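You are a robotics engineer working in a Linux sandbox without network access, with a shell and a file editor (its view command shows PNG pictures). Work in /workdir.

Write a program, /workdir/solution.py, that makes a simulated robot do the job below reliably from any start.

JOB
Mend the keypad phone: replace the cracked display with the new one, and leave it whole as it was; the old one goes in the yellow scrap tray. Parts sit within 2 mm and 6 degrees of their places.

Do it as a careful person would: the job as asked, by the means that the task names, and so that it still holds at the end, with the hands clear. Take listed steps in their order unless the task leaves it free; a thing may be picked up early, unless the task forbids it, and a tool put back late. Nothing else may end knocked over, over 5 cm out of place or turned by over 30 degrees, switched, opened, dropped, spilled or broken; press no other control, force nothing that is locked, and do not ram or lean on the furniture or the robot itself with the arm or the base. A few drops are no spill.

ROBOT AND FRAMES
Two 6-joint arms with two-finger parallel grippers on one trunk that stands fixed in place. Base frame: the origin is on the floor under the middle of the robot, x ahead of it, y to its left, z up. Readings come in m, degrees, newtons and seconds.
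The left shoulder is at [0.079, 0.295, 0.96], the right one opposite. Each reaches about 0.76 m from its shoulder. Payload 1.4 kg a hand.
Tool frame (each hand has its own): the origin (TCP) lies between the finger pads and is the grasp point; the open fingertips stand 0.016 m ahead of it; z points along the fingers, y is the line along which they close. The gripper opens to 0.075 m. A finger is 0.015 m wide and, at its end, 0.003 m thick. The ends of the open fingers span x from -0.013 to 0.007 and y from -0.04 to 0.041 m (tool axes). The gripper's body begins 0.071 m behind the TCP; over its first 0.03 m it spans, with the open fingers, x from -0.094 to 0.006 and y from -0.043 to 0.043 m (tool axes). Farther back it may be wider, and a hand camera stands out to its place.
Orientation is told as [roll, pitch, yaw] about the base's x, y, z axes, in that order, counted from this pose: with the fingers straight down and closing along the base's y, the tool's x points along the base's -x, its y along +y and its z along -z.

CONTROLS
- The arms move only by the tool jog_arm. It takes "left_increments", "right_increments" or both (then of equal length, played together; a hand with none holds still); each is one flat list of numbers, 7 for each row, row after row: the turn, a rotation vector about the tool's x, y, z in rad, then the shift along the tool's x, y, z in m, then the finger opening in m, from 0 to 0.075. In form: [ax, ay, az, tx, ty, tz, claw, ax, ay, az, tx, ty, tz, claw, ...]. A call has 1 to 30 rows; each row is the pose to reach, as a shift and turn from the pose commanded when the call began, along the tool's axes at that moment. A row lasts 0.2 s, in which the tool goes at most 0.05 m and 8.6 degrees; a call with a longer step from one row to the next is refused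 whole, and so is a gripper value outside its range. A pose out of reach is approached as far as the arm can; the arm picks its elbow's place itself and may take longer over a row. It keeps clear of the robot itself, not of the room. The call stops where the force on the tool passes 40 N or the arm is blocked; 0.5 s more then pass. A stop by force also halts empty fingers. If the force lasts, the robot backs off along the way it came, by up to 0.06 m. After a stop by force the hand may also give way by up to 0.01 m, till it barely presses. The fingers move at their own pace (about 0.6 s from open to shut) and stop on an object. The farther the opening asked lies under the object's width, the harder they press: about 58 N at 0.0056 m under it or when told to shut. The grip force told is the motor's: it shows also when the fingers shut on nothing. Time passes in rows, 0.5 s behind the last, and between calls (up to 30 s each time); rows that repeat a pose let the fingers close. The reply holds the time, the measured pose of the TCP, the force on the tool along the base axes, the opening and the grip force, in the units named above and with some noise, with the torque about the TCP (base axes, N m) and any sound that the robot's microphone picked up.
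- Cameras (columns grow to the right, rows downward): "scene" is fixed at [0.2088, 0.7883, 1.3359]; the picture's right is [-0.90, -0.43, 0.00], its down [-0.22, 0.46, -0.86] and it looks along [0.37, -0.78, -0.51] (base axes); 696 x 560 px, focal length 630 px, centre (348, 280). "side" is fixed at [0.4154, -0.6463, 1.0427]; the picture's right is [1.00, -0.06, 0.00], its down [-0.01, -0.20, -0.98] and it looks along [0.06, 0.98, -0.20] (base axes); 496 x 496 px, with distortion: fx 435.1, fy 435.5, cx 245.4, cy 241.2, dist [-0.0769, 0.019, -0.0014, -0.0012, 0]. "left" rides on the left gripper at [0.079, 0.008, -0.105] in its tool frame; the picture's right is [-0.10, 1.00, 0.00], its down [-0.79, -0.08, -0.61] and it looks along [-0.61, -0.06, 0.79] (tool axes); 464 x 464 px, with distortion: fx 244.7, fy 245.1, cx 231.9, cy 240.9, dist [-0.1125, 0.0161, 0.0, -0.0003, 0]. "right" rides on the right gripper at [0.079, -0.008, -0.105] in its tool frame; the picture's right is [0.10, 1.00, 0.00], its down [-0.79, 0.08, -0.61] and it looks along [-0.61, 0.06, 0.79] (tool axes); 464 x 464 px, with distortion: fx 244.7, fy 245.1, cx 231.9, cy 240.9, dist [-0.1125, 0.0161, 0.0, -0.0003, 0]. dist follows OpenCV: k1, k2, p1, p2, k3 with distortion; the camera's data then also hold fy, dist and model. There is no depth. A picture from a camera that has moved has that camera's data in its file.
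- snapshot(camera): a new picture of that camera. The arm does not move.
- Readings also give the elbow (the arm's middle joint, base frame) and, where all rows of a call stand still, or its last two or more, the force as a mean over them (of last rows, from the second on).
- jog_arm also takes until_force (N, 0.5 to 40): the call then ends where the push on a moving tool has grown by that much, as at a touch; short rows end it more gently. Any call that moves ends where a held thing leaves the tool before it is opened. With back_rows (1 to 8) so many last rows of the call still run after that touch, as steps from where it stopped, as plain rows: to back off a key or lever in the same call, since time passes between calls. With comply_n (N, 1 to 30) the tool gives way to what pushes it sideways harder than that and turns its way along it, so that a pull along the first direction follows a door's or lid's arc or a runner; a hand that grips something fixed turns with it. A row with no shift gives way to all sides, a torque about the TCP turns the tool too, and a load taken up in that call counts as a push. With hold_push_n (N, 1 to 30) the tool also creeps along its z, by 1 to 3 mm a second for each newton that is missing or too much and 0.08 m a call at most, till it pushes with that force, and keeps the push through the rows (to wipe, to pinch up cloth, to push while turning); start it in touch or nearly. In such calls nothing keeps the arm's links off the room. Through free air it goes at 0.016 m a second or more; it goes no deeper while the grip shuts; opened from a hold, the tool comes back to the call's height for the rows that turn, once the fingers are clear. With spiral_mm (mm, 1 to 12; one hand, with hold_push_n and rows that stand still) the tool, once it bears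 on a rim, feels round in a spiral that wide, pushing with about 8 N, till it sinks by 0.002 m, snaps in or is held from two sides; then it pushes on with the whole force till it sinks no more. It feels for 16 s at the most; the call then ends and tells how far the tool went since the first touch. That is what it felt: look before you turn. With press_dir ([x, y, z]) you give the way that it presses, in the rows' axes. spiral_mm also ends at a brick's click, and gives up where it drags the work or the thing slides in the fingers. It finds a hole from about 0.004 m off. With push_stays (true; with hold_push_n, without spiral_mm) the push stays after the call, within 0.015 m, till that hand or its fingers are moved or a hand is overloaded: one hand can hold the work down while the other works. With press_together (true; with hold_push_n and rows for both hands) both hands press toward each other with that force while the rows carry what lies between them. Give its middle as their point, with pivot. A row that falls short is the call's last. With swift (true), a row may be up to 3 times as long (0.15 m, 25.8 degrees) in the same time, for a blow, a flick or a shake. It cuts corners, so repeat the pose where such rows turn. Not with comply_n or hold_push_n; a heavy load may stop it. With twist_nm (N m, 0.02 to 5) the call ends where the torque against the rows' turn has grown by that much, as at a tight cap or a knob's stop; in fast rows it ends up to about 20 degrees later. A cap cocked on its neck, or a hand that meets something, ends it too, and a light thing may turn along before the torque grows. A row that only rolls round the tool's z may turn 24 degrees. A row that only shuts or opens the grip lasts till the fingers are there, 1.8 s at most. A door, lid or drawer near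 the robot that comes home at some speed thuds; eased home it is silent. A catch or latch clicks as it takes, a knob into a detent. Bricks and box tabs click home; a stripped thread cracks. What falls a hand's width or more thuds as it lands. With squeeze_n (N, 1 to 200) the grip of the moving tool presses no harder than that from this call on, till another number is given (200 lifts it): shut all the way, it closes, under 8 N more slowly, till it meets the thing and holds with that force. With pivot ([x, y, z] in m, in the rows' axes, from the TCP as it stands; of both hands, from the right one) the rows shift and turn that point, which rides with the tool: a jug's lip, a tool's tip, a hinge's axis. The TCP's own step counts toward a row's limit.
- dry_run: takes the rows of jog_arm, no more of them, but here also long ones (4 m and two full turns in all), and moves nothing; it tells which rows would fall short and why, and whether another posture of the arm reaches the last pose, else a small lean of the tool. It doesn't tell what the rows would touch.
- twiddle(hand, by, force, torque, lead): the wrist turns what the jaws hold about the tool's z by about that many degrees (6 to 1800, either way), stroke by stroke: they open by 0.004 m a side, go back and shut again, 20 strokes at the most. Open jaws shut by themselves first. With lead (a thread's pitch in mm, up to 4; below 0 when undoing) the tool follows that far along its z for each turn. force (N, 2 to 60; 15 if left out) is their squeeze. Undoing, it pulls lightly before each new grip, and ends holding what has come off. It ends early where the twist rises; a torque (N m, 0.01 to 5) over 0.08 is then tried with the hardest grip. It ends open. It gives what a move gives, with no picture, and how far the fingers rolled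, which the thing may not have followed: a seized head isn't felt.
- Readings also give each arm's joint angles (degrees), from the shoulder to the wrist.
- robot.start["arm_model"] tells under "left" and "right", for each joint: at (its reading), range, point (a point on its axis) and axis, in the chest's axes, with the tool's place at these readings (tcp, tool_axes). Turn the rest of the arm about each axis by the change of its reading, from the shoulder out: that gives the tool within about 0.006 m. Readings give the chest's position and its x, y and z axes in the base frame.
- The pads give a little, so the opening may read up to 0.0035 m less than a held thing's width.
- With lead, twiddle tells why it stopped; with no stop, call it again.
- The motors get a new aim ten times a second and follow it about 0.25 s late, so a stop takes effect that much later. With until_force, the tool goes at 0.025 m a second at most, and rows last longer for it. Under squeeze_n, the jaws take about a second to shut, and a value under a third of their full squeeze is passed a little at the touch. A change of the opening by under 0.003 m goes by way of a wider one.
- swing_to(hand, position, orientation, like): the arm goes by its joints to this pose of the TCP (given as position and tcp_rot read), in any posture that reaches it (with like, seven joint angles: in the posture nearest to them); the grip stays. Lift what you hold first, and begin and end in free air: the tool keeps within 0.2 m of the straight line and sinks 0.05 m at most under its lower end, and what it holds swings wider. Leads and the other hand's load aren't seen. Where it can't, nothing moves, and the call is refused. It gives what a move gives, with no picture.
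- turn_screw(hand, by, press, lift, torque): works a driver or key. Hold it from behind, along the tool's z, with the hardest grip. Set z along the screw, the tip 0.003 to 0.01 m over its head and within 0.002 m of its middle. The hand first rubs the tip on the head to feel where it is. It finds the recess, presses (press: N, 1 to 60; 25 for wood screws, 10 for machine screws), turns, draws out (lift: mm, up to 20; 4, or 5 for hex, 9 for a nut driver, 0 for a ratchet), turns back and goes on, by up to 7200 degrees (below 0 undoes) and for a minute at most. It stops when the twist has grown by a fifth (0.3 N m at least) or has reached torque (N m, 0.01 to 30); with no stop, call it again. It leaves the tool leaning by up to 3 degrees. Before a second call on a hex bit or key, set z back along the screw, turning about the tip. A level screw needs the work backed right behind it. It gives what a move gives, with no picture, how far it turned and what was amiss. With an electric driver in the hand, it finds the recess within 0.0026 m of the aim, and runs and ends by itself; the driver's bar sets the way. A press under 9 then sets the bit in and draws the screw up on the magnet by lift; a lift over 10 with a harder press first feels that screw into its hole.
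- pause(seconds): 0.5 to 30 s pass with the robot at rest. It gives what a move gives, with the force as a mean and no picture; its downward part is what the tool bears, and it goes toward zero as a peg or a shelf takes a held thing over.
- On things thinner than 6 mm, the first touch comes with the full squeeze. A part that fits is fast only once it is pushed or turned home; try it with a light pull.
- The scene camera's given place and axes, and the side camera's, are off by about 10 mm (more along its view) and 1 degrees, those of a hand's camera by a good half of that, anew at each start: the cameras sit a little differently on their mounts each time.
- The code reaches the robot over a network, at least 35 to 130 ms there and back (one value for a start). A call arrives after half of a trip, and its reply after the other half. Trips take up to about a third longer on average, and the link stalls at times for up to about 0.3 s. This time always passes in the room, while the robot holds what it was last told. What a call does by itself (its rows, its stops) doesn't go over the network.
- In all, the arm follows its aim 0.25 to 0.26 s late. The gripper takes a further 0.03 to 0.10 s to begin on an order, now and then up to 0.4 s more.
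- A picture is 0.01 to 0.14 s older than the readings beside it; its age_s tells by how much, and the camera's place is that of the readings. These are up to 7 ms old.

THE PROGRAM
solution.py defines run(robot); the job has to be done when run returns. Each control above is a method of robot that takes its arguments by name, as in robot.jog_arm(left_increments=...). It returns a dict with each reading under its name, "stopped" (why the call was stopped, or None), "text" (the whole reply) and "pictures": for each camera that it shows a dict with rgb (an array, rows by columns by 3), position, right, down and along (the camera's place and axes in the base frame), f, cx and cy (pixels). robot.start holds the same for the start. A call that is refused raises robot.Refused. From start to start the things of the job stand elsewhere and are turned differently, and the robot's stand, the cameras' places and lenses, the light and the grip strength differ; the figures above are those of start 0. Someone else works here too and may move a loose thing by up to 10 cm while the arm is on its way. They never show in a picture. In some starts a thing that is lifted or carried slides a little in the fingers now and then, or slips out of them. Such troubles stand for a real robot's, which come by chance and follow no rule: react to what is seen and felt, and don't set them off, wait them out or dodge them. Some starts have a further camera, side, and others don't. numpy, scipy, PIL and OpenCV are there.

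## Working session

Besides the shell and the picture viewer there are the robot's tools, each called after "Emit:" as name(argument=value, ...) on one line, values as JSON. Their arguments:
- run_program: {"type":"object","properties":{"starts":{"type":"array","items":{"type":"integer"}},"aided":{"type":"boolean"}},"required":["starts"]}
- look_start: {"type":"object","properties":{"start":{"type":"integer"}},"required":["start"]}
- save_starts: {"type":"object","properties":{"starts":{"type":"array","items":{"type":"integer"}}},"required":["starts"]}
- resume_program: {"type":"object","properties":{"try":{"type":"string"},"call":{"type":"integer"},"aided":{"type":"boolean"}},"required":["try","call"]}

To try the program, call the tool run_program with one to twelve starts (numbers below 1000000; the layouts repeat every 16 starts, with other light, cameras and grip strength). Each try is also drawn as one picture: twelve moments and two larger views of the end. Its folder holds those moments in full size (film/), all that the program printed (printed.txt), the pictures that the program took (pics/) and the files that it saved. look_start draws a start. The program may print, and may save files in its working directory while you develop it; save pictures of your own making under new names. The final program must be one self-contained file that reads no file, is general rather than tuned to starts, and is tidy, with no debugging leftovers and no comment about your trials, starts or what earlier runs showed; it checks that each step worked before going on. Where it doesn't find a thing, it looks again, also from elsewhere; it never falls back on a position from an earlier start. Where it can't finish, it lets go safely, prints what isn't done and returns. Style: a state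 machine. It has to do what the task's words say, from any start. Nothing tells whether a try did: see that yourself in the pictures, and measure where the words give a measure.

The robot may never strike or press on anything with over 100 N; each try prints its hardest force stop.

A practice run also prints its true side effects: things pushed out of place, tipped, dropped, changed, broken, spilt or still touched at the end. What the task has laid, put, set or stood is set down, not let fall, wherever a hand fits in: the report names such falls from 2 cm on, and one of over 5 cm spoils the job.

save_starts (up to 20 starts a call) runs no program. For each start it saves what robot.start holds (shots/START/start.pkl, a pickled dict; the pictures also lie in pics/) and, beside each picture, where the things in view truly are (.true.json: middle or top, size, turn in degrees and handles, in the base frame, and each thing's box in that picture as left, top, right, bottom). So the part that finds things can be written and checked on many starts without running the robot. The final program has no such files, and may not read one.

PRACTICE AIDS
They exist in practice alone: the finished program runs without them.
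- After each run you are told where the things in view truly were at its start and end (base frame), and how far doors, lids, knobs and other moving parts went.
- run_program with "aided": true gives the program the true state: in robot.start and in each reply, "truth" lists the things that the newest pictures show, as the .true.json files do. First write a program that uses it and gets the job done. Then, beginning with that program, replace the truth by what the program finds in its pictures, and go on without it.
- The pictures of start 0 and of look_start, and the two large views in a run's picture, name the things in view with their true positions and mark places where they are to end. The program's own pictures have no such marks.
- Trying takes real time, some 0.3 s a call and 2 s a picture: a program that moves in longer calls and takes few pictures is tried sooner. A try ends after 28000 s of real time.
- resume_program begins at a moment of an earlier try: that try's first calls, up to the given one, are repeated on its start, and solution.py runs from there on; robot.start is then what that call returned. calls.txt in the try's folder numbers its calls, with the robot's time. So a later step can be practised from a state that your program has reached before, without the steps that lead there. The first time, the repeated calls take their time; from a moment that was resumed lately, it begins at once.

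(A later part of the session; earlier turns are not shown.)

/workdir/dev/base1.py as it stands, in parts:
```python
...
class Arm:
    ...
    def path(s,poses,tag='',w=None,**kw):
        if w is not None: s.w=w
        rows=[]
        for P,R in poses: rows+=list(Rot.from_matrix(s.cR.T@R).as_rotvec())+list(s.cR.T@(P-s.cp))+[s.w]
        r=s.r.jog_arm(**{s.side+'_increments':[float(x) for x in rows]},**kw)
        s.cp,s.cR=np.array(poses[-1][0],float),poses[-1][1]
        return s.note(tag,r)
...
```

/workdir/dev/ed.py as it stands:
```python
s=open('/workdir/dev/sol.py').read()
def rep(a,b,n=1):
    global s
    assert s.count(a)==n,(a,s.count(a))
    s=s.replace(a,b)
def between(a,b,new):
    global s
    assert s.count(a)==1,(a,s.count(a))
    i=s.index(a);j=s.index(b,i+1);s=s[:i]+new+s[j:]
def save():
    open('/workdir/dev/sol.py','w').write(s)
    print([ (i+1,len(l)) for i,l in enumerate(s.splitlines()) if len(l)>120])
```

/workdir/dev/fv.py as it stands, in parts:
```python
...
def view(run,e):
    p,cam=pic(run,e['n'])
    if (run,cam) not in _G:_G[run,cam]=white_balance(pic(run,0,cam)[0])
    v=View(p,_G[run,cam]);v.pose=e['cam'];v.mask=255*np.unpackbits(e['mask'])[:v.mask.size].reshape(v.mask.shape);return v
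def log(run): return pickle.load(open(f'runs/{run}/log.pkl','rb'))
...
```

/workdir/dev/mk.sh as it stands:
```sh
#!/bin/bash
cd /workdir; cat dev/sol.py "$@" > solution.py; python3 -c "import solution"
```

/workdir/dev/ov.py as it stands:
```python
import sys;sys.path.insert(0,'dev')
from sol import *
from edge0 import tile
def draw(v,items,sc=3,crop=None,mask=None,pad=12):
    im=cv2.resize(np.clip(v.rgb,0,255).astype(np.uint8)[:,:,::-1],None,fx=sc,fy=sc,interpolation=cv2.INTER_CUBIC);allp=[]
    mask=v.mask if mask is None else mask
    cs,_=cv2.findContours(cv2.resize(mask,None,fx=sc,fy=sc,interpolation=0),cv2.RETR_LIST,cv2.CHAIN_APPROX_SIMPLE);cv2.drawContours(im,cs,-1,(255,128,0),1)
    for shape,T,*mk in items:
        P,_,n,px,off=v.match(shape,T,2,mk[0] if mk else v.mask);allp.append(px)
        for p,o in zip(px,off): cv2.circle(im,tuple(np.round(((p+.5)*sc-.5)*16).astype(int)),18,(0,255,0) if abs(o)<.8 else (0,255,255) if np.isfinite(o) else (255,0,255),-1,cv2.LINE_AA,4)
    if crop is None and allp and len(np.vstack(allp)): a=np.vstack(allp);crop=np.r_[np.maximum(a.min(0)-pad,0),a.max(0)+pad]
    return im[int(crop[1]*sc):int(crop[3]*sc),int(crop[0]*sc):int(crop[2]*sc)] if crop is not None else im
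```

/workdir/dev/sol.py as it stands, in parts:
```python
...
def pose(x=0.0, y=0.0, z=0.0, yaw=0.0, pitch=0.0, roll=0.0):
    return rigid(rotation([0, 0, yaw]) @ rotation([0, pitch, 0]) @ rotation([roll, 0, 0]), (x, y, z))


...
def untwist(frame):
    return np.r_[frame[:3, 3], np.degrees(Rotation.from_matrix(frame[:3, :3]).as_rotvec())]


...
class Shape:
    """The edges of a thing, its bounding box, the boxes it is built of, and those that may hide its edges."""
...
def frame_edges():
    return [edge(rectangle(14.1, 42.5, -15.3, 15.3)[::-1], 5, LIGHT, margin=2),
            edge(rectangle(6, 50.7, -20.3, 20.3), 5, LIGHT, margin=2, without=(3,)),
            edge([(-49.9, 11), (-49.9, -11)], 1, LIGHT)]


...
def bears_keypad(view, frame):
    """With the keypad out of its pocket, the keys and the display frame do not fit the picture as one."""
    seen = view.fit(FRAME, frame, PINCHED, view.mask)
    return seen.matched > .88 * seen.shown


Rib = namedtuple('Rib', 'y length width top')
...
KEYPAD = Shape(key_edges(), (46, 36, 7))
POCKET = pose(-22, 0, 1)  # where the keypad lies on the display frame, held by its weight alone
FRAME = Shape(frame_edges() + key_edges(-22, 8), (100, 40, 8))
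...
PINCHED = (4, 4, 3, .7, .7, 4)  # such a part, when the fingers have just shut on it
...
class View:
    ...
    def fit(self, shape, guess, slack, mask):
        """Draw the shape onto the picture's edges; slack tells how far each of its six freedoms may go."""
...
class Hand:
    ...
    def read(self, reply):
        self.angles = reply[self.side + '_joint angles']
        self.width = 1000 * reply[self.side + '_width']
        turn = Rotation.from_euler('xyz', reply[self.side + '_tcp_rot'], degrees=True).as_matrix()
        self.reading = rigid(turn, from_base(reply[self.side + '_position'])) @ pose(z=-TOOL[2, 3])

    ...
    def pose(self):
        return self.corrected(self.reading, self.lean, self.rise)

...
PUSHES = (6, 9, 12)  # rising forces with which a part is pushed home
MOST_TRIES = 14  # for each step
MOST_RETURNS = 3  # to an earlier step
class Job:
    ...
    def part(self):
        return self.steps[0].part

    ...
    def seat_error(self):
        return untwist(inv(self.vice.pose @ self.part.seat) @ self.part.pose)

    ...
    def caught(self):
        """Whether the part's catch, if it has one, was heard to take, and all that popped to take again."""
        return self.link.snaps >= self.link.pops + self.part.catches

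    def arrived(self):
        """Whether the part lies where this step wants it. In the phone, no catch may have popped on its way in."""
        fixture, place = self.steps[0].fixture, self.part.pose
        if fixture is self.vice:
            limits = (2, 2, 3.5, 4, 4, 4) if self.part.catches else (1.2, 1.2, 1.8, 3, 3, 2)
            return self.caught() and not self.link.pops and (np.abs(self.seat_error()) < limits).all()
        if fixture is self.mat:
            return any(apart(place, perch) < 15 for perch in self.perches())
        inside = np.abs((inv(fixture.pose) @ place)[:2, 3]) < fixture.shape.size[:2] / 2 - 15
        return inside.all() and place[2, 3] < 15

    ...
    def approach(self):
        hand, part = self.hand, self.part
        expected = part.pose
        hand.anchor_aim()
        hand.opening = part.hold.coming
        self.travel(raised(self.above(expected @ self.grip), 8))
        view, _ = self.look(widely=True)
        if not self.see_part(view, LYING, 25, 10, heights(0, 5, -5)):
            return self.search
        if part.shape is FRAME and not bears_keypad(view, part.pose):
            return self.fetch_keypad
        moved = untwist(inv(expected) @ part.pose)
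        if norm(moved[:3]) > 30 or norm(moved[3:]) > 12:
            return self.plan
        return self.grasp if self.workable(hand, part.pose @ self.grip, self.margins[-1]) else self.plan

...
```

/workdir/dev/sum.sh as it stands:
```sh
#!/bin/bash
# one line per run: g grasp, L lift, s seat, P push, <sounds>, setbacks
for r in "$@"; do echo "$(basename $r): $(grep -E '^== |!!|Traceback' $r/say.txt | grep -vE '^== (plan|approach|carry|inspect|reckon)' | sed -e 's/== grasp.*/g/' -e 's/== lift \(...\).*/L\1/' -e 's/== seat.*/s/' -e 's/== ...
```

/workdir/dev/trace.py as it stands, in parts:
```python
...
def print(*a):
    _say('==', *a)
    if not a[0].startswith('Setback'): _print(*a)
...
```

```bash
cd /workdir; for r in 050_start184 050_start187; do echo "#### $r"; grep -n "== " runs/$r/say.txt | tail -24 | tr '\n' ';'; echo; n=$(grep -n "== seat keypad" runs/$r/say.txt | tail -1 | cut -d: -f1); sed -n "$n,+34p" runs/$r/say.txt | sed -e 's/grip \[.*rise/rise/' -e 's/  */ /g' -e 's/\[ /[/g' -e 's/ \]/]/g' | cut -c1-150; done; ls runs/050_start184
```

```text
#### 050_start184
662:== set_down keypad;675:== inspect keypad;679:== advance keypad;680:== plan display frame;682:== approach display frame;688:== grasp display frame;705:== lift display frame;707:== reckon display frame;708:== carry display frame;714:== seat display frame;720:== push_home display frame;728:== inspect display frame;733:== advance display frame;734:== plan keypad;736:== approach keypad;742:== grasp keypad;757:== lift keypad;759:== reckon keypad;760:== carry keypad;766:== seat keypad;772:== push_home keypad;779:== inspect keypad;784:== advance keypad;785:== finish ;
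== seat keypad
362 l seat.creep t 554.1 [368.2 192.8 42. -1.6 -0.8 1.3] err [0.3 0.8 0.1] lag [2.8 0.1 4.5] F [-0.2, 0.3, 1.0] w 35.0 el 114
 363 KEYPAD reach 15 OK 96/97 x1 d [0.1 0. -0.1 0.3 -0. 0.1] 0.0
 held [-0.6 0.2 1. -2. -0.8 0.1]
 363 VICE reach 8 OK 107/119 x7 d [-0.1 1. -0. 0.1 0.8 0.3] 0.3
 seat error [-0.3 -0.1 4.8 0.3 -0.8 0.]
== push_home keypad
 seat error [-0.3 -0.1 4.8 0.3 -0.8 0.]
364 l push_home.press t 557.5 [366.3 193.6 39.3 -1.5 -1.4 1.3] lag [5.2 -3.2 7.2] F [-1.5, 0.7, 3.3] w 35.0 el 115
365 l back_off.grip t 558.7 [366. 193.7 38.9 -1.5 -1.3 1.3] lag [4.9 -3.1 6.8] F [-1.2, 0.2, 2.1] w 46.1 el 115
366 swing [364.6 194.5 794.8] [-3.2 -5.2 1.4] -> [364.9 194.4 795.5] [-3.3, -5.3, 1.4] 559.6
367 l back_off.grip t 560.8 [366.3 193.5 39.6 -1.6 -1.4 1.3] lag [0.3 -0.2 0.7] F [-0.8, 0.7, -0.7] w 60.0 el 115
368 l back_off.move t 562.5 [364.8 193.6 61.9 -1.3 -0.9 1.2] err [-1.5 0.1 -1.1] lag [-3.7 0.4 -5.5] F [1.2, 0.8, -1.6] w 60.0 el 113
== inspect keypad
 369 VICE reach 35 OK 115/133 x1 d [0.2 0.2 0.7 -0.2 -0.8 -0.2] 0.1
 369 KEYPAD reach 20 OK 98/98 x1 d [0.9 -1.1 -1.7 0.7 1.7 -0.4] 0.0
 hand in part [-3.5 1.3 25. -1.9 -1.8 0.7] rise -1.3 lean [0.1 5.1 0.]
 seat error [-1. -0.3 0.2 0.7 1.7 -0.4]
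== advance keypad
== finish 
370 l withdraw.move t 563.6 [363.4 194.7 61.4 -1.1 0.2 1.4] err [-1. 1. -1.6] lag [-1.9 1.3 -5.] F [3.1, -0.9, -2.3] w 60.0 el 113
371 l withdraw.travel t 566.8 [265.9 370.1 200.8 0.1 0.2 -0.2] err [-4.1 0.1 0.8] lag [-3.6 -2. -2.9] F [-1.8, -0.7, -1.8] w 60.0 el 116
#### 050_start187
1240:== plan display frame;1242:== approach display frame;1248:== grasp display frame;1263:== lift display frame;1265:== reckon display frame;1266:== carry display frame;1272:== seat display frame;1284:== push_home display frame;1293:== inspect display frame;1298:== advance display frame;1299:== plan keypad;1301:== approach keypad;1307:== grasp keypad;1322:== plan keypad;1324:== approach keypad;1330:== grasp keypad;1347:== lift keypad;1349:== reckon keypad;1350:== carry keypad;1356:== seat keypad;1368:== push_home keypad;1375:== inspect keypad;1380:== advance keypad;1381:== finish ;
== seat keypad
688 l seat.creep t 1171.4 [470.4 144.9 41.5 -0.1 -0.1 -1.3] err [-1.4 0.8 -1.7] lag [0.6 0.1 4.2] F [-2.3, 1.8, 0.7] w 34.8 el 70
 689 KEYPAD reach 15 OK 95/97 x1 d [0.1 0. -0.2 0.1 -0. 0.1] 0.0
 held [3. 0.1 2.3 -0.5 -0.3 -0.3]
 689 VICE reach 8 OK 113/116 x1 d [0.4 -0. -0. 0. 0.3 0.1] 0.0
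 seat error [-1.6 0.8 3. 0.3 -0.1 0.1]
690 l seat.move t 1173.2 [468.7 146. 56.2 0. 0.3 -1.3] err [-2. 1.1 -3.2] lag [-3.7 1.8 -9.1] F [0.1, -0.3, -1.1] w 34.8 el 68
691 l seat.creep t 1176.0 [470.3 144. 41.1 -0.2 0.2 -1.4] err [-2.6 0.2 -2.2] lag [-0.6 -0.4 3.6] F [0.7, 0.5, 0.0] w 34.8 el 69
 692 KEYPAD reach 15 OK 95/97 x1 d [0.1 0. -0.1 0.1 -0.1 0.1] 0.0
 held [2.9 0.1 2.4 -0.6 -0.2 -0.4]
 692 VICE reach 8 OK 111/116 x1 d [0.6 0.1 0.1 -0.1 -0.1 -0.] 0.0
 seat error [-0.9 0.1 2.6 0.5 0.3 0.1]
== push_home keypad
 seat error [-0.9 0.1 2.6 0.5 0.3 0.1]
693 l push_home.press t 1179.3 [471.8 144.8 37.3 -0.1 0.2 -1.3] lag [5.4 -2.5 13.2] F [1.3, 0.6, 3.5] w 34.8 el 69
694 l back_off.grip t 1181.0 [471.5 144.4 38.1 -0.1 0.2 -1.4] lag [5.1 -2.9 14.] F [0.5, -0.1, 0.7] w 45.8 el 69
695 swing [470.8 144.3 794.2] [0.5 -2.5 -1.4] -> [470.7 144.4 794.3] [0.5, -2.5, -1.4] 1181.8
696 l back_off.grip t 1183.0 [471.5 144.5 38.2 -0.1 0.2 -1.4] lag [0. 0.1 0.1] F [0.0, 0.5, 0.7] w 60.0 el 69
697 l back_off.move t 1184.6 [469.9 145.6 59.5 0.1 0.8 -1.4] err [-1.9 0.7 -3.5] lag [-3.6 1. -9.4] F [-0.5, 0.5, -1.4] w 60.0 el 66
== inspect keypad
 698 VICE reach 35 OK 140/148 x1 d [-0.9 1.1 1.2 -0. -0.2 -0.1] 0.0
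 698 KEYPAD reach 20 OK 97/98 x1 d [0.7 -0.8 0.6 0.1 1. -0.2] 0.0
 hand in part [1.1 0.6 23.3 0.1 0. -0.2] rise -2.3 lean [-1.5 2.5 -0.]
 seat error [-0.4 -0.1 -0.8 0.1 1. 0.]
== advance keypad
== finish 
699 l withdraw.move t 1185.5 [468.9 146.1 62.8 0.2 1.3 -1.4] err [-1.1 0.3 -0.2] lag [-2.7 0.9 -6.1] F [-0.5, -0.6, -2.2] w 60.0 el 66
700 l withdraw.travel t 1189.3 [269.7 371.4 200.7 0.3 -0.1 -0.2] err [-0.3 1.4 0.7] lag [3.3 0.9 -0.3] F [2.6, -1.4, 1.8] w 60.0 el 113
calls.txt
film
film.png
log.pkl
pics
printed.txt
say.txt
solution.py
```

```bash
cd /workdir; for r in runs/049* runs/050*; do awk -v r=$r '/== push_home keypad/{f=1} f&&/seat error/{l=l" | "$0} f&&/== (advance|plan|search)/{print r, l, $2; f=0; l=""}' $r/say.txt | sed -e 's/seat error//g' -e 's/  */ /g' -e 's/runs.//'; done; ls runs/049_start179/pics | tail -3
```

```text
049_start177 | [-0.6 -0.5 5.2 -0.1 0. -0.1] | [ 0.6 -0. 0. 0.3 -0. -0.2] advance
049_start178 | [ 0.2 -0.6 5.8 0.5 -0.7 0. ] | [ 0.1 -1.3 1.3 -1.6 -0.1 0. ] plan
049_start178 | [-1. -0.6 3.8 0.2 0.1 0.1] | [ 0.2 -0. -0.3 0.2 -0.3 0.1] advance
049_start179 | [ 0. 1. 4.8 0. -0.2 -0.1] | [ 0.6 0.1 -0.4 0.3 -0.2 0.1] advance
049_start180 | [ 0.1 0.5 6.5 0.1 0. -0.2] | [ 0.2 0.3 -0.2 0. -0.1 -0.2] advance
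049_start181 | [ 0.8 -0.4 3.7 0.2 -0.7 0.1] | [ 0.6 -0.3 2.6 0.7 0. -0. ] plan
049_start181 | [ 0.4 0.6 6.2 0.3 -0.2 0.3] | [ 1.2 0.2 4.8 0.5 -1.1 0.1] plan
049_start181 | [-0.9 0.7 3.5 -0.8 -0. -0.3] | [ 0.1 0.7 2. -0. 0.9 -0.1] advance
049_start192 | [ 0.6 -0.5 5.2 0. -0.2 -0.1] | [ 0.4 0.1 -0.6 0. -0.2 -0.1] advance
050_start182 | [ 0.3 -0.6 4.8 0.6 -0.3 -0.1] | [ 0.3 -0.1 -0. 0.1 0. -0. ] advance
050_start183 | [-0.3 -0.5 4.9 0.3 -0.6 0.1] | [-0.2 -0.1 0.6 -0. 0.1 0.2] advance
050_start184 | [-0.3 -0.1 4.8 0.3 -0.8 0. ] | [-1. -0.3 0.2 0.7 1.7 -0.4] advance
050_start187 | [ 0.6 0.1 6.1 -0.3 -0.1 0.1] | [ 0.4 0. -0.4 -0.1 -0.1 -0. ] advance
050_start187 | [-0.9 0.1 2.6 0.5 0.3 0.1] | [-0.4 -0.1 -0.8 0.1 1. 0. ] advance
050_start188 | [ 0.3 -1.1 4.1 -0. -0.1 -0.2] | [ 2.3 -0.9 2.5 0.2 0.3 -0. ] plan
050_start188 | [ 1.1 -0.3 5.5 -0.5 -0.5 -0.3] | [0.6 0.6 0.7 0.3 0.3 0.1] advance
050_start190 | [ 1.1 -0.1 5.4 0. -0.1 -0.1] | [ 0.4 0.7 0.7 -0.3 0.2 0. ] advance
050_start190 | [ 0.6 0.6 4.5 -0.7 -0.7 -0.2] | [ 0.4 -0.2 2.6 0.4 -1. -0.6] plan
050_start190 | [ 0.1 0.1 5.3 -0.1 -0.5 -0.2] | [ 0.3 0.4 0.9 0. 0.4 -0. ] advance
231_left.png
238_left.json
238_left.png
```

```bash
cd /workdir; cat dev/fv.py | head -50
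```

```text
"""overlay logged fits: fv.py RUN call[:NAME] ..."""
import sys,pickle,json,glob;sys.path.insert(0,'dev')
from ov import *
import sol
sol.DISPLAY=Shape(display_edges(),(36,34,4),contrast=.6)
from PIL import Image
np.set_printoptions(precision=1,suppress=True,linewidth=200)
def pic(run,n,cam=None):
    if n==0: f=f'runs/{run}/pics/000_{cam}.png'
    else:
        calls=[int(l.split()[0]) for l in open(f'runs/{run}/calls.txt') if 'snapshot' in l]
        f=sorted((g for g in glob.glob(f'runs/{run}/pics/*.png') if '/000_' not in g),key=lambda g:int(g.split('/')[-1].split('_')[0]))[calls.index(n)]
    p=json.load(open(f[:-4]+'.json'));p['rgb']=np.array(Image.open(f).convert('RGB'));return p,f[:-4].split('_')[-1]
_G={}
def view(run,e):
    p,cam=pic(run,e['n'])
    if (run,cam) not in _G:_G[run,cam]=white_balance(pic(run,0,cam)[0])
    v=View(p,_G[run,cam]);v.pose=e['cam'];v.mask=255*np.unpackbits(e['mask'])[:v.mask.size].reshape(v.mask.shape);return v
def log(run): return pickle.load(open(f'runs/{run}/log.pkl','rb'))
if __name__=='__main__':
    run=sys.argv[1];L=log(run);ims=[]
    for a in sys.argv[2:]:
        n,*nm=a.split(':');es=[e for e in L if e['kind']=='fit' and e['n']==int(n) and (e['name']==nm[0] if nm else e['name'] in('COVER','FRAME','DISPLAY','OLD_DISPLAY','NEW_DISPLAY','DISPLAY_BACK'))]
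        e=es[-1];v=view(run,e);sh=getattr(sol,e['name']);big=sh.radius>40
        im=draw(v,[(sh,e['pose'])],2 if sh.radius>70 else 3 if big else 5,pad=18).copy();cv2.putText(im,f"{n} {e['matched']}/{e['shown']}",(4,18),0,.6,(0,0,255),2);ims.append(im)
    tile(ims,3)
```

```bash
cd /workdir; cat > /tmp/k.py <<'E'
import sys,glob,re;sys.path.insert(0,'dev')
from fv import *
for d in sorted(glob.glob('runs/049*')+glob.glob('runs/050*')):
    run=d[5:];txt=open(d+'/say.txt').read()
    L=log(run)
    for m in re.finditer(r'== push_home keypad.*?== inspect keypad\n +(\d+) ',txt,re.S):
        n=int(m.group(1));es=[e for e in L if e['kind']=='fit' and e['n']==n]
        k=[e for e in es if e['name']=='KEYPAD' and e['ok']]
        if not k: continue
        k=k[-1];v=view(run,k);vi=[e for e in es if e['name']=='VICE'][0]
        s=v.fit(FRAME,k['pose']@inv(POCKET),PINCHED,v.mask)
        # frame alone, then keypad relative
        fr=v.fit(Shape(frame_edges(),(100,40,5)),k['pose']@inv(POCKET),PINCHED,v.mask)
        kk=v.fit(KEYPAD,s.pose@POCKET,(3,3,.01,3,3,3),v.mask)
        print(run,n,s.matched,s.shown,round(s.matched/s.shown,2),untwist(inv(s.pose@POCKET)@kk.pose),untwist(inv(fr.pose@POCKET)@k['pose']))
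E
python3 /tmp/k.py
```

```text
049_start177 242 180 182 0.99 [ 0.1  0.  -0.   0.2  0.1 -0.2] [ 0.8  0.  -0.7  0.1 -0.3 -0.4]
049_start178 228 173 182 0.95 [ 0.2 -0.3  0.  -1.3 -0.7 -1.1] [ 0.3 -1.6  0.7 -0.2 -0.3  0.6]
049_start178 255 182 182 1.0 [-0.   0.   0.   0.2 -0.   0. ] [ 0.2  0.2 -0.4  0.1 -0.3 -0.2]
049_start179 180 181 182 0.99 [ 0.   0.1 -0.   0.3  0.1  0.2] [ 0.6  0.3 -0.6  0.1 -0.2 -0.1]
049_start180 232 181 182 0.99 [-0.1  0.   0.   0.2  0.2  0.2] [ 0.3  0.2 -0.7  0.2 -0.2  0. ]
049_start181 289 173 182 0.95 [ 0.3  0.   0.   0.3 -1.7  0.1] [ 0.5 -0.1  1.3  0.1 -0.9  0.1]
049_start181 338 140 182 0.77 [ 0.1 -0.   0.   0.1 -0.9 -0.1] [ 1.6 -0.2  2.5  0.2 -1.   0.2]
049_start181 361 182 182 1.0 [ 0.   0.  -0.   0.1  0.2  0.2] [ 0.9  0.2 -0.8  0.1 -0.4  0.1]
049_start192 269 181 182 0.99 [-0.1  0.   0.   0.1  0.2 -0.1] [ 0.3  0.1 -0.6  0.1 -0.1 -0.2]
050_start182 227 180 182 0.99 [ 0.  -0.  -0.   0.   0.1  0.1] [ 0.2 -0.3 -0.2  0.1 -0.1  0.4]
050_start183 274 182 182 1.0 [-0.   0.   0.   0.1 -0.   0.2] [ 0.  -0.1 -0.2  0.1 -0.2  0.3]
050_start184 369 163 182 0.9 [-0.3  0.  -0.   0.1  1.7 -0.3] [-0.6  0.4 -1.1  0.   0.2 -1. ]
050_start187 294 179 182 0.98 [ 0.  -0.   0.  -0.1 -0.3 -0.1] [-0.1 -0.2  0.3  0.1 -0.2  0. ]
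050_start187 698 169 182 0.93 [-0.3 -0.   0.  -0.1  1.5 -0.2] [-0.4 -0.1 -1.  -0.   0.3 -0.2]
050_start188 453 150 182 0.82 [ 0.4 -0.1  0.  -0.1 -2.3 -0.7] [ 2.4 -1.1  1.2  0.2 -0.3  0.2]
050_start188 478 182 182 1.0 [ 0.1  0.1  0.   0.4 -0.1  0.5] [ 0.5  0.4 -0.2  0.2 -0.3  0.2]
050_start190 298 181 182 0.99 [ 0.   0.  -0.   0.1  0.1  0.3] [ 0.6  0.4 -0.4  0.1 -0.3  0. ]
050_start190 604 157 182 0.86 [ 0.5 -0.   0.  -0.  -2.5 -0.2] [ 0.5 -0.   2.   0.1 -0.9 -0.3]
050_start190 628 181 182 0.99 [ 0.   0.1 -0.   0.2  0.3  0.3] [ 0.6  0.4 -0.6  0.  -0.2 -0. ]
```

```bash
cd /workdir; cat > /tmp/k2.py <<'E'
import sys,glob,re;sys.path.insert(0,'dev')
from fv import *
out={'approach':[],'inspect':[]}
for d in sorted(glob.glob('runs/03[5-8]*')+glob.glob('runs/04[35]*')):
    run=d[5:]
    try: txt=open(d+'/say.txt').read();L=log(run)
    except: continue
    for m in re.finditer(r'== (approach|inspect) display frame\n(?:(?!==).*\n)*? +(\d+) FRAME reach \d+ OK',txt):
        n=int(m.group(2));k=[e for e in L if e['kind']=='fit' and e['n']==n and e['name']=='FRAME' and e['ok']][-1]
        v=view(run,k)
        s=v.fit(FRAME,k['pose'],PINCHED,v.mask)
        kk=v.fit(KEYPAD,s.pose@POCKET,(3,3,.01,3,3,3),v.mask)
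        u=untwist(inv(s.pose@POCKET)@kk.pose)
        out[m.group(1)].append((norm(u[3:5]),s.matched/s.shown,run,n))
for k,o in out.items():
    t=np.array([x[0] for x in o]);s=np.array([x[1] for x in o])
    print(k,len(o),'tilt',np.round(np.percentile(t,[50,90,97,100]),2).tolist(),'share',np.round(np.percentile(s,[0,3,10,50]),2).tolist())
    print([(round(a,2),round(b,2),c,d) for a,b,c,d in sorted(o)[::-1][:8]])
E
python3 /tmp/k2.py
```

```text
approach 198 tilt [0.24, 0.53, 0.76, 4.64] share [0.8, 0.97, 0.98, 1.0]
[(np.float64(4.64), np.float64(0.8), '045_start174', 127), (np.float64(0.91), np.float64(0.99), '043_start165', 337), (np.float64(0.89), np.float64(1.0), '043_start165', 210), (np.float64(0.8), np.float64(0.99), '043_start165', 471), (np.float64(0.79), np.float64(0.99), '043_start165', 267), (np.float64(0.78), np.float64(0.98), '043_start165', 309), (np.float64(0.75), np.float64(0.99), '043_start165', 239), (np.float64(0.68), np.float64(0.99), '043_start165', 413)]
inspect 155 tilt [0.29, 0.66, 0.8, 0.96] share [0.95, 0.96, 0.98, 0.99]
[(np.float64(0.96), np.float64(0.99), '036_start90', 138), (np.float64(0.94), np.float64(0.99), '037_start107', 146), (np.float64(0.83), np.float64(0.98), '043_start165', 495), (np.float64(0.81), np.float64(0.99), '038_start110', 155), (np.float64(0.8), np.float64(0.99), '043_start165', 468), (np.float64(0.79), np.float64(1.0), '043_start165', 235), (np.float64(0.79), np.float64(0.99), '043_start165', 410), (np.float64(0.75), np.float64(0.95), '045_start168', 134)]
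```

```bash
cd /workdir; python3 - <<'E'
import sys; sys.path.insert(0,'dev')
from ed import *
rep('''    seen = view.fit(FRAME, frame, PINCHED, view.mask)
    return seen.matched > .88 * seen.shown
''','''    seen = view.fit(FRAME, frame, PINCHED, view.mask)
    keys = view.fit(KEYPAD, seen.pose @ POCKET, (3, 3, .01, 3, 3, 3), view.mask)
    return seen.matched > .88 * seen.shown and norm(untwist(inv(seen.pose) @ keys.pose)[3:5]) < 1.25
''')
rep('''            limits = (2, 2, 3.5, 4, 4, 4) if self.part.catches else (1.2, 1.2, 1.8, 3, 3, 2)
            return self.caught() and not self.link.pops and (np.abs(self.seat_error()) < limits).all()
''','''            return self.caught() and not self.link.pops and (np.abs(self.seat_error()) < (2, 2, 3.5, 4, 4, 4)).all()
''')
rep('''            return self.search
        return self.judge

    def judge''','''            return self.search
        if self.steps[0] == (self.keypad, self.vice) and not bears_keypad(view, self.part.pose @ inv(POCKET)):
            return self.plan
        return self.judge

    def judge''')
rep('MOST_TRIES = 14','MOST_TRIES = 18')
save()
E
dev/mk.sh dev/trace.py; awk 'length>120' dev/sol.py | wc -l
```

```text
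[]
0
```

Emit:
run_program(starts=[193,194,195,196,197,198,199,200,201,202,203,204])

```text
start 193: the program ran to its end; ended at 245 s after 165 calls; force stops 0; side effects: none; picture: runs/051_start193/film.png
truly, at the start (base frame, m): rubber keypad middle [0.468, 0.2, 0.78], turned -90.0 degrees; new display middle [0.38, 0.077, 0.756], turned -109.0 degrees; steel display frame middle [0.49, 0.2, 0.777], turned -90.0 degrees; red front cover middle [0.49, 0.2, 0.777], turned -90.0 degrees; cracked display middle [0.516, 0.2, 0.777], turned -90.0 degrees; yellow scrap tray top [0.542, 0.03, 0.744], turned -105.0 degrees; green spares mat middle [0.38, 0.077, 0.747], turned -109.0 degrees; yellow scrap tray middle [0.542, 0.03, 0.754], turned -105.0 degrees; green ribbed mat middle [0.435, 0.454, 0.749], turned -104.0 degrees
truly, at the end (base frame, m): rubber keypad middle [0.468, 0.2, 0.78], turned -90.0 degrees; new display middle [0.516, 0.2, 0.777], turned -90.0 degrees; steel display frame middle [0.49, 0.2, 0.777], turned -90.0 degrees; red front cover middle [0.49, 0.2, 0.777], turned -90.0 degrees; cracked display middle [0.532, 0.036, 0.746], turned -120.0 degrees; yellow scrap tray top [0.541, 0.031, 0.744], turned -105.0 degrees; green ribbed mat middle [0.435, 0.454, 0.749], turned -104.0 degrees; green spares mat middle [0.38, 0.077, 0.747], turned -109.0 degrees

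start 194: the program ran to its end; ended at 275 s after 185 calls; force stops 0; side effects: none; picture: runs/051_start194/film.png
truly, at the start (base frame, m): rubber keypad middle [0.368, 0.1, 0.78], turned -90.0 degrees; new display middle [0.263, -0.047, 0.756], turned -112.0 degrees; steel display frame middle [0.39, 0.1, 0.777], turned -90.0 degrees; red front cover middle [0.39, 0.1, 0.777], turned -90.0 degrees; cracked display middle [0.416, 0.1, 0.777], turned -90.0 degrees; yellow scrap tray top [0.44, -0.085, 0.744], turned -89.0 degrees; green spares mat middle [0.263, -0.047, 0.747], turned -112.0 degrees; green ribbed mat middle [0.352, 0.355, 0.749], turned -115.0 degrees; yellow scrap tray middle [0.44, -0.085, 0.754], turned -89.0 degrees; keypad phone leaflet middle [0.682, 0.116, 0.873], turned -87.0 degrees
truly, at the end (base frame, m): rubber keypad middle [0.368, 0.1, 0.78], turned -90.0 degrees; new display middle [0.416, 0.1, 0.777], turned -90.0 degrees; steel display frame middle [0.39, 0.1, 0.777], turned -90.0 degrees; red front cover middle [0.39, 0.1, 0.777], turned -90.0 degrees; cracked display middle [0.433, -0.078, 0.746], turned -140.0 degrees; yellow scrap tray top [0.439, -0.085, 0.744], turned -89.0 degrees; green ribbed mat middle [0.352, 0.355, 0.749], turned -115.0 degrees; green spares mat middle [0.263, -0.047, 0.747], turned -112.0 degrees; yellow scrap tray middle [0.439, -0.085, 0.754], turned -89.0 degrees

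start 195: the program ran to its end; ended at 266 s after 177 calls; force stops 0; side effects: none; picture: runs/051_start195/film.png
truly, at the start (base frame, m): rubber keypad middle [0.418, 0.2, 0.78], turned -90.0 degrees; new display middle [0.35, -0.022, 0.756], turned -69.0 degrees; steel display frame middle [0.44, 0.2, 0.777], turned -90.0 degrees; red front cover middle [0.44, 0.2, 0.777], turned -90.0 degrees; cracked display middle [0.466, 0.2, 0.777], turned -90.0 degrees; yellow scrap tray top [0.492, -0.028, 0.744], turned -109.0 degrees; green spares mat middle [0.35, -0.022, 0.747], turned -69.0 degrees; green ribbed mat middle [0.383, 0.407, 0.749], turned -78.0 degrees; yellow scrap tray middle [0.492, -0.028, 0.754], turned -109.0 degrees
truly, at the end (base frame, m): rubber keypad middle [0.418, 0.2, 0.78], turned -90.0 degrees; new display middle [0.466, 0.2, 0.777], turned -90.0 degrees; steel display frame middle [0.44, 0.2, 0.777], turned -90.0 degrees; red front cover middle [0.44, 0.2, 0.777], turned -90.0 degrees; cracked display middle [0.484, -0.02, 0.746], turned -130.0 degrees; yellow scrap tray top [0.492, -0.028, 0.744], turned -109.0 degrees; green ribbed mat middle [0.383, 0.407, 0.749], turned -78.0 degrees; green spares mat middle [0.35, -0.022, 0.747], turned -69.0 degrees; yellow scrap tray middle [0.492, -0.028, 0.754], turned -109.0 degrees

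start 196: the program ran to its end; ended at 279 s after 179 calls; force stops 0; side effects: none; picture: runs/051_start196/film.png
truly, at the start (base frame, m): rubber keypad middle [0.468, 0.05, 0.78], turned -90.0 degrees; new display middle [0.405, -0.107, 0.756], turned -91.0 degrees; steel display frame middle [0.49, 0.05, 0.777], turned -90.0 degrees; red front cover middle [0.49, 0.05, 0.777], turned -90.0 degrees; cracked display middle [0.516, 0.05, 0.777], turned -90.0 degrees; yellow scrap tray top [0.525, -0.112, 0.744], turned -90.0 degrees; green spares mat middle [0.405, -0.107, 0.747], turned -91.0 degrees; yellow scrap tray middle [0.525, -0.112, 0.754], turned -90.0 degrees; green ribbed mat middle [0.434, 0.28, 0.749], turned -115.0 degrees
truly, at the end (base frame, m): rubber keypad middle [0.468, 0.05, 0.78], turned -90.0 degrees; new display middle [0.516, 0.05, 0.777], turned -90.0 degrees; steel display frame middle [0.49, 0.05, 0.777], turned -90.0 degrees; red front cover middle [0.49, 0.05, 0.777], turned -90.0 degrees; cracked display middle [0.516, -0.104, 0.746], turned -135.0 degrees; yellow scrap tray top [0.523, -0.11, 0.744], turned -90.0 degrees; green ribbed mat middle [0.434, 0.28, 0.749], turned -115.0 degrees; green spares mat middle [0.405, -0.107, 0.747], turned -91.0 degrees; yellow scrap tray middle [0.523, -0.11, 0.754], turned -90.0 degrees

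start 197: the program ran to its end; ended at 383 s after 200 calls; force stops 0; side effects: none; picture: runs/051_start197/film.png
truly, at the start (base frame, m): rubber keypad middle [0.468, 0.1, 0.78], turned -90.0 degrees; new display middle [0.391, -0.06, 0.756], turned -81.0 degrees; red front cover middle [0.49, 0.1, 0.777], turned -90.0 degrees; cracked display middle [0.516, 0.1, 0.777], turned -90.0 degrees; yellow scrap tray top [0.594, -0.132, 0.744], turned -73.0 degrees; green spares mat middle [0.391, -0.06, 0.747], turned -81.0 degrees; yellow scrap tray middle [0.594, -0.132, 0.754], turned -73.0 degrees; green ribbed mat middle [0.548, 0.363, 0.749], turned -104.0 degrees
truly, at the end (base frame, m): rubber keypad middle [0.468, 0.1, 0.78], turned -90.0 degrees; new display middle [0.516, 0.1, 0.777], turned -90.0 degrees; steel display frame middle [0.49, 0.1, 0.777], turned -90.0 degrees; red front cover middle [0.49, 0.1, 0.777], turned -90.0 degrees; cracked display middle [0.586, -0.134, 0.746], turned -68.0 degrees; yellow scrap tray top [0.594, -0.132, 0.744], turned -73.0 degrees; green ribbed mat middle [0.548, 0.363, 0.749], turned -104.0 degrees; green spares mat middle [0.391, -0.06, 0.747], turned -81.0 degrees; yellow scrap tray middle [0.594, -0.132, 0.754], turned -73.0 degrees

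start 198: the program ran to its end; ended at 256 s after 165 calls; force stops 0; side effects: none; picture: runs/051_start198/film.png
truly, at the start (base frame, m): rubber keypad middle [0.418, 0.2, 0.78], turned -90.0 degrees; new display middle [0.379, 0.06, 0.756], turned -56.0 degrees; steel display frame middle [0.44, 0.2, 0.777], turned -90.0 degrees; red front cover middle [0.44, 0.2, 0.777], turned -90.0 degrees; cracked display middle [0.466, 0.2, 0.777], turned -90.0 degrees; yellow scrap tray top [0.522, 0.074, 0.744], turned -92.0 degrees; green ribbed mat middle [0.408, 0.418, 0.749], turned -67.0 degrees; green spares mat middle [0.379, 0.06, 0.747], turned -56.0 degrees; yellow scrap tray middle [0.522, 0.074, 0.754], turned -92.0 degrees
truly, at the end (base frame, m): rubber keypad middle [0.418, 0.2, 0.78], turned -90.0 degrees; new display middle [0.466, 0.2, 0.777], turned -89.0 degrees; steel display frame middle [0.44, 0.2, 0.777], turned -90.0 degrees; red front cover middle [0.44, 0.2, 0.777], turned -90.0 degrees; cracked display middle [0.513, 0.08, 0.746], turned -116.0 degrees; yellow scrap tray top [0.522, 0.074, 0.744], turned -92.0 degrees; green ribbed mat middle [0.408, 0.418, 0.749], turned -67.0 degrees; green spares mat middle [0.379, 0.06, 0.747], turned -56.0 degrees; yellow scrap tray middle [0.522, 0.074, 0.754], turned -92.0 degrees

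start 199: the program ran to its end; ended at 283 s after 192 calls; force stops 0; side effects: none; picture: runs/051_start199/film.png
truly, at the start (base frame, m): rubber keypad middle [0.418, 0.15, 0.78], turned -90.0 degrees; new display middle [0.377, -0.047, 0.756], turned -90.0 degrees; red front cover middle [0.44, 0.15, 0.777], turned -90.0 degrees; cracked display middle [0.466, 0.15, 0.777], turned -90.0 degrees; yellow scrap tray top [0.521, -0.024, 0.744], turned -80.0 degrees; green spares mat middle [0.377, -0.047, 0.747], turned -90.0 degrees; green ribbed mat middle [0.375, 0.364, 0.749], turned -77.0 degrees; yellow scrap tray middle [0.521, -0.024, 0.754], turned -80.0 degrees; keypad phone leaflet middle [0.746, 0.047, 0.873], turned -76.0 degrees
truly, at the end (base frame, m): rubber keypad middle [0.418, 0.15, 0.78], turned -90.0 degrees; new display middle [0.466, 0.15, 0.777], turned -90.0 degrees; steel display frame middle [0.44, 0.15, 0.777], turned -90.0 degrees; red front cover middle [0.44, 0.15, 0.777], turned -90.0 degrees; cracked display middle [0.51, -0.018, 0.746], turned -125.0 degrees; yellow scrap tray top [0.521, -0.023, 0.744], turned -80.0 degrees; green ribbed mat middle [0.375, 0.364, 0.749], turned -77.0 degrees; green spares mat middle [0.377, -0.047, 0.747], turned -90.0 degrees; yellow scrap tray middle [0.521, -0.023, 0.754], turned -80.0 degrees

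start 200: the program ran to its end; ended at 266 s after 177 calls; force stops 0; side effects: none; picture: runs/051_start200/film.png
truly, at the start (base frame, m): rubber keypad middle [0.368, 0.2, 0.78], turned -90.0 degrees; new display middle [0.319, 0.059, 0.756], turned -64.0 degrees; steel display frame middle [0.39, 0.2, 0.777], turned -90.0 degrees; red front cover middle [0.39, 0.2, 0.777], turned -90.0 degrees; cracked display middle [0.416, 0.2, 0.777], turned -90.0 degrees; yellow scrap tray top [0.497, -0.021, 0.744], turned -97.0 degrees; green spares mat middle [0.319, 0.059, 0.747], turned -64.0 degrees; green ribbed mat middle [0.453, 0.461, 0.749], turned -104.0 degrees; yellow scrap tray middle [0.497, -0.021, 0.754], turned -97.0 degrees; keypad phone leaflet middle [0.695, 0.285, 0.873], turned -92.0 degrees
truly, at the end (base frame, m): rubber keypad middle [0.368, 0.2, 0.78], turned -90.0 degrees; new display middle [0.416, 0.2, 0.777], turned -89.0 degrees; steel display frame middle [0.39, 0.2, 0.777], turned -90.0 degrees; red front cover middle [0.39, 0.2, 0.777], turned -90.0 degrees; cracked display middle [0.488, -0.016, 0.746], turned -129.0 degrees; yellow scrap tray top [0.497, -0.021, 0.744], turned -97.0 degrees; green ribbed mat middle [0.453, 0.461, 0.749], turned -104.0 degrees; green spares mat middle [0.319, 0.059, 0.747], turned -64.0 degrees; yellow scrap tray middle [0.497, -0.021, 0.754], turned -97.0 degrees; keypad phone leaflet middle [0.695, 0.285, 0.873], turned -92.0 degrees

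start 201: the program ran to its end; ended at 304 s after 190 calls; force stops 0; side effects: none; picture: runs/051_start201/film.png
truly, at the start (base frame, m): rubber keypad middle [0.468, 0.15, 0.78], turned -90.0 degrees; new display middle [0.36, 0.006, 0.756], turned -118.0 degrees; steel display frame middle [0.49, 0.15, 0.777], turned -90.0 degrees; red front cover middle [0.49, 0.15, 0.777], turned -90.0 degrees; cracked display middle [0.516, 0.15, 0.777], turned -90.0 degrees; yellow scrap tray top [0.574, -0.079, 0.744], turned -105.0 degrees; green ribbed mat middle [0.429, 0.339, 0.749], turned -75.0 degrees; green spares mat middle [0.36, 0.006, 0.747], turned -118.0 degrees; yellow scrap tray middle [0.574, -0.079, 0.754], turned -105.0 degrees; keypad phone leaflet middle [0.735, 0.256, 0.873], turned -91.0 degrees
truly, at the end (base frame, m): rubber keypad middle [0.468, 0.15, 0.78], turned -90.0 degrees; new display middle [0.516, 0.15, 0.777], turned -90.0 degrees; steel display frame middle [0.49, 0.15, 0.777], turned -90.0 degrees; red front cover middle [0.49, 0.15, 0.777], turned -90.0 degrees; cracked display middle [0.565, -0.085, 0.746], turned -66.0 degrees; yellow scrap tray top [0.574, -0.079, 0.744], turned -105.0 degrees; green ribbed mat middle [0.429, 0.339, 0.749], turned -75.0 degrees; green spares mat middle [0.36, 0.006, 0.747], turned -118.0 degrees; yellow scrap tray middle [0.574, -0.079, 0.754], turned -105.0 degrees

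start 202: the program ran to its end; ended at 323 s after 215 calls; force stops 0; side effects: none; picture: runs/051_start202/film.png
truly, at the start (base frame, m): rubber keypad middle [0.468, 0.15, 0.78], turned -90.0 degrees; new display middle [0.366, -0.017, 0.756], turned -95.0 degrees; steel display frame middle [0.49, 0.15, 0.777], turned -90.0 degrees; red front cover middle [0.49, 0.15, 0.777], turned -90.0 degrees; cracked display middle [0.516, 0.15, 0.777], turned -90.0 degrees; yellow scrap tray top [0.548, -0.028, 0.744], turned -89.0 degrees; green spares mat middle [0.366, -0.017, 0.747], turned -95.0 degrees; green ribbed mat middle [0.467, 0.365, 0.749], turned -114.0 degrees; yellow scrap tray middle [0.548, -0.028, 0.754], turned -89.0 degrees
truly, at the end (base frame, m): rubber keypad middle [0.468, 0.15, 0.78], turned -90.0 degrees; new display middle [0.516, 0.15, 0.777], turned -90.0 degrees; steel display frame middle [0.49, 0.15, 0.777], turned -90.0 degrees; red front cover middle [0.49, 0.15, 0.777], turned -90.0 degrees; cracked display middle [0.539, -0.022, 0.746], turned -127.0 degrees; yellow scrap tray top [0.548, -0.028, 0.744], turned -89.0 degrees; green ribbed mat middle [0.467, 0.365, 0.749], turned -114.0 degrees; green spares mat middle [0.366, -0.017, 0.747], turned -95.0 degrees

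start 203: the program ran to its end; ended at 236 s after 156 calls; force stops 0; side effects: none; picture: runs/051_start203/film.png
truly, at the start (base frame, m): rubber keypad middle [0.468, 0.15, 0.78], turned -90.0 degrees; new display middle [0.404, -0.021, 0.756], turned -83.0 degrees; steel display frame middle [0.49, 0.15, 0.777], turned -90.0 degrees; red front cover middle [0.49, 0.15, 0.777], turned -90.0 degrees; cracked display middle [0.516, 0.15, 0.777], turned -90.0 degrees; yellow scrap tray top [0.551, -0.005, 0.744], turned -77.0 degrees; green spares mat middle [0.404, -0.021, 0.747], turned -83.0 degrees; green ribbed mat middle [0.475, 0.381, 0.749], turned -115.0 degrees; yellow scrap tray middle [0.551, -0.005, 0.754], turned -77.0 degrees
truly, at the end (base frame, m): rubber keypad middle [0.468, 0.15, 0.78], turned -90.0 degrees; new display middle [0.516, 0.15, 0.777], turned -90.0 degrees; steel display frame middle [0.49, 0.15, 0.777], turned -90.0 degrees; red front cover middle [0.49, 0.15, 0.777], turned -90.0 degrees; cracked display middle [0.542, 0.0, 0.746], turned -123.0 degrees; yellow scrap tray top [0.551, -0.005, 0.744], turned -77.0 degrees; green ribbed mat middle [0.475, 0.381, 0.749], turned -115.0 degrees; green spares mat middle [0.404, -0.021, 0.747], turned -83.0 degrees

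start 204: the program ran to its end; ended at 243 s after 160 calls; force stops 0; side effects: none; picture: runs/051_start204/film.png
truly, at the start (base frame, m): rubber keypad middle [0.418, 0.15, 0.78], turned -90.0 degrees; new display middle [0.302, 0.054, 0.756], turned -106.0 degrees; red front cover middle [0.44, 0.15, 0.777], turned -90.0 degrees; cracked display middle [0.466, 0.15, 0.777], turned -90.0 degrees; yellow scrap tray top [0.497, -0.031, 0.744], turned 106.0 degrees; green spares mat middle [0.302, 0.054, 0.747], turned -106.0 degrees; yellow scrap tray middle [0.497, -0.031, 0.754], turned 106.0 degrees; green ribbed mat middle [0.357, 0.392, 0.749], turned -96.0 degrees
truly, at the end (base frame, m): rubber keypad middle [0.418, 0.15, 0.78], turned -90.0 degrees; new display middle [0.466, 0.15, 0.777], turned -90.0 degrees; steel display frame middle [0.44, 0.15, 0.777], turned -90.0 degrees; red front cover middle [0.44, 0.15, 0.777], turned -90.0 degrees; cracked display middle [0.489, -0.024, 0.746], turned -130.0 degrees; yellow scrap tray top [0.497, -0.031, 0.744], turned 106.0 degrees; green ribbed mat middle [0.357, 0.392, 0.749], turned -96.0 degrees; green spares mat middle [0.302, 0.054, 0.747], turned -106.0 degrees; yellow scrap tray middle [0.497, -0.031, 0.754], turned 106.0 degrees
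```

```bash
cd /workdir; dev/sum.sh runs/051* | cut -c1-300
```

```text
051_start193:  g Lcov <pop> d | g Ldis <pop> d | g <pop> Lcra d | g Lnew s P <snap> | g Ldis s P <snap> | g Lcov s P <snap> | END 
051_start194:  g Lcov <pop> d | g Ldis <pop> d | g Lcra <pop> d | g Lnew s P <snap> | g Ldis s P <snap> | g Lcov s P g Lcov s P <snap> | END 
051_start195:  g Lcov <pop> d | g Ldis <pop> d | g <pop> g <snap> Lcra <pop> d | g Lnew s P <snap> | g Ldis s P <snap> | g Lcov s P <snap> | END 
051_start196:  g Lcov <pop> d | g g Ldis <pop> d | g <pop> Lcra d | g Lnew s P <snap> | g Ldis s P <snap> | g Lcov s P <snap> | END 
051_start197:  g Lcov <pop> d | g Ldis <pop> d | g Lcra <pop> {divert cracked display} d g Lcra d | g Lnew s P <snap> | g Ldis s P <snap> | g Lcov s P <snap> | END 
051_start198:  g Lcov <pop> d | g Ldis <pop> d | g Lcra <pop> d | g Lnew s P <snap> | g Ldis s P {the display frame catches on its way down.} s P <snap> | g Lcov s P <snap> | END 
051_start199:  g Lcov <pop> d | g Ldis <pop> d | g <pop> Lcra d | g g g Lnew s P <snap> | g Ldis s P <snap> | g Lcov s P <snap> | END 
051_start200:  g Lcov <pop> d | g Ldis <pop> d | g Lcra <pop> d | g g Lnew s P <snap> | g Ldis s P <snap> | g Lcov s P <snap> | END 
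051_start201:  g Lcov <pop> d | g Ldis <pop> d | g <pop> Lcra d g Lcra d | g Lnew s P <snap> | g Ldis s P <snap> | g Lcov s P <snap> | END 
051_start202:  g g Lcov <pop> d | g Ldis <pop> d | g <pop> Lcra d | g Lnew s P <snap> | g Ldis {divert display frame} d g Ldis s P <snap> | g Lcov s P <snap> | END 
051_start203:  g Lcov <pop> d | g Ldis <pop> d | g Lcra <pop> d | g Lnew s P <snap> | g Ldis s P <snap> | g Lcov s P <snap> | END 
051_start204:  g Lcov <pop> d | g Ldis <pop> d | g Lcra <pop> d | g Lnew s P <snap> | g Ldis s P <snap> | g Lcov s P <snap> | END 
```

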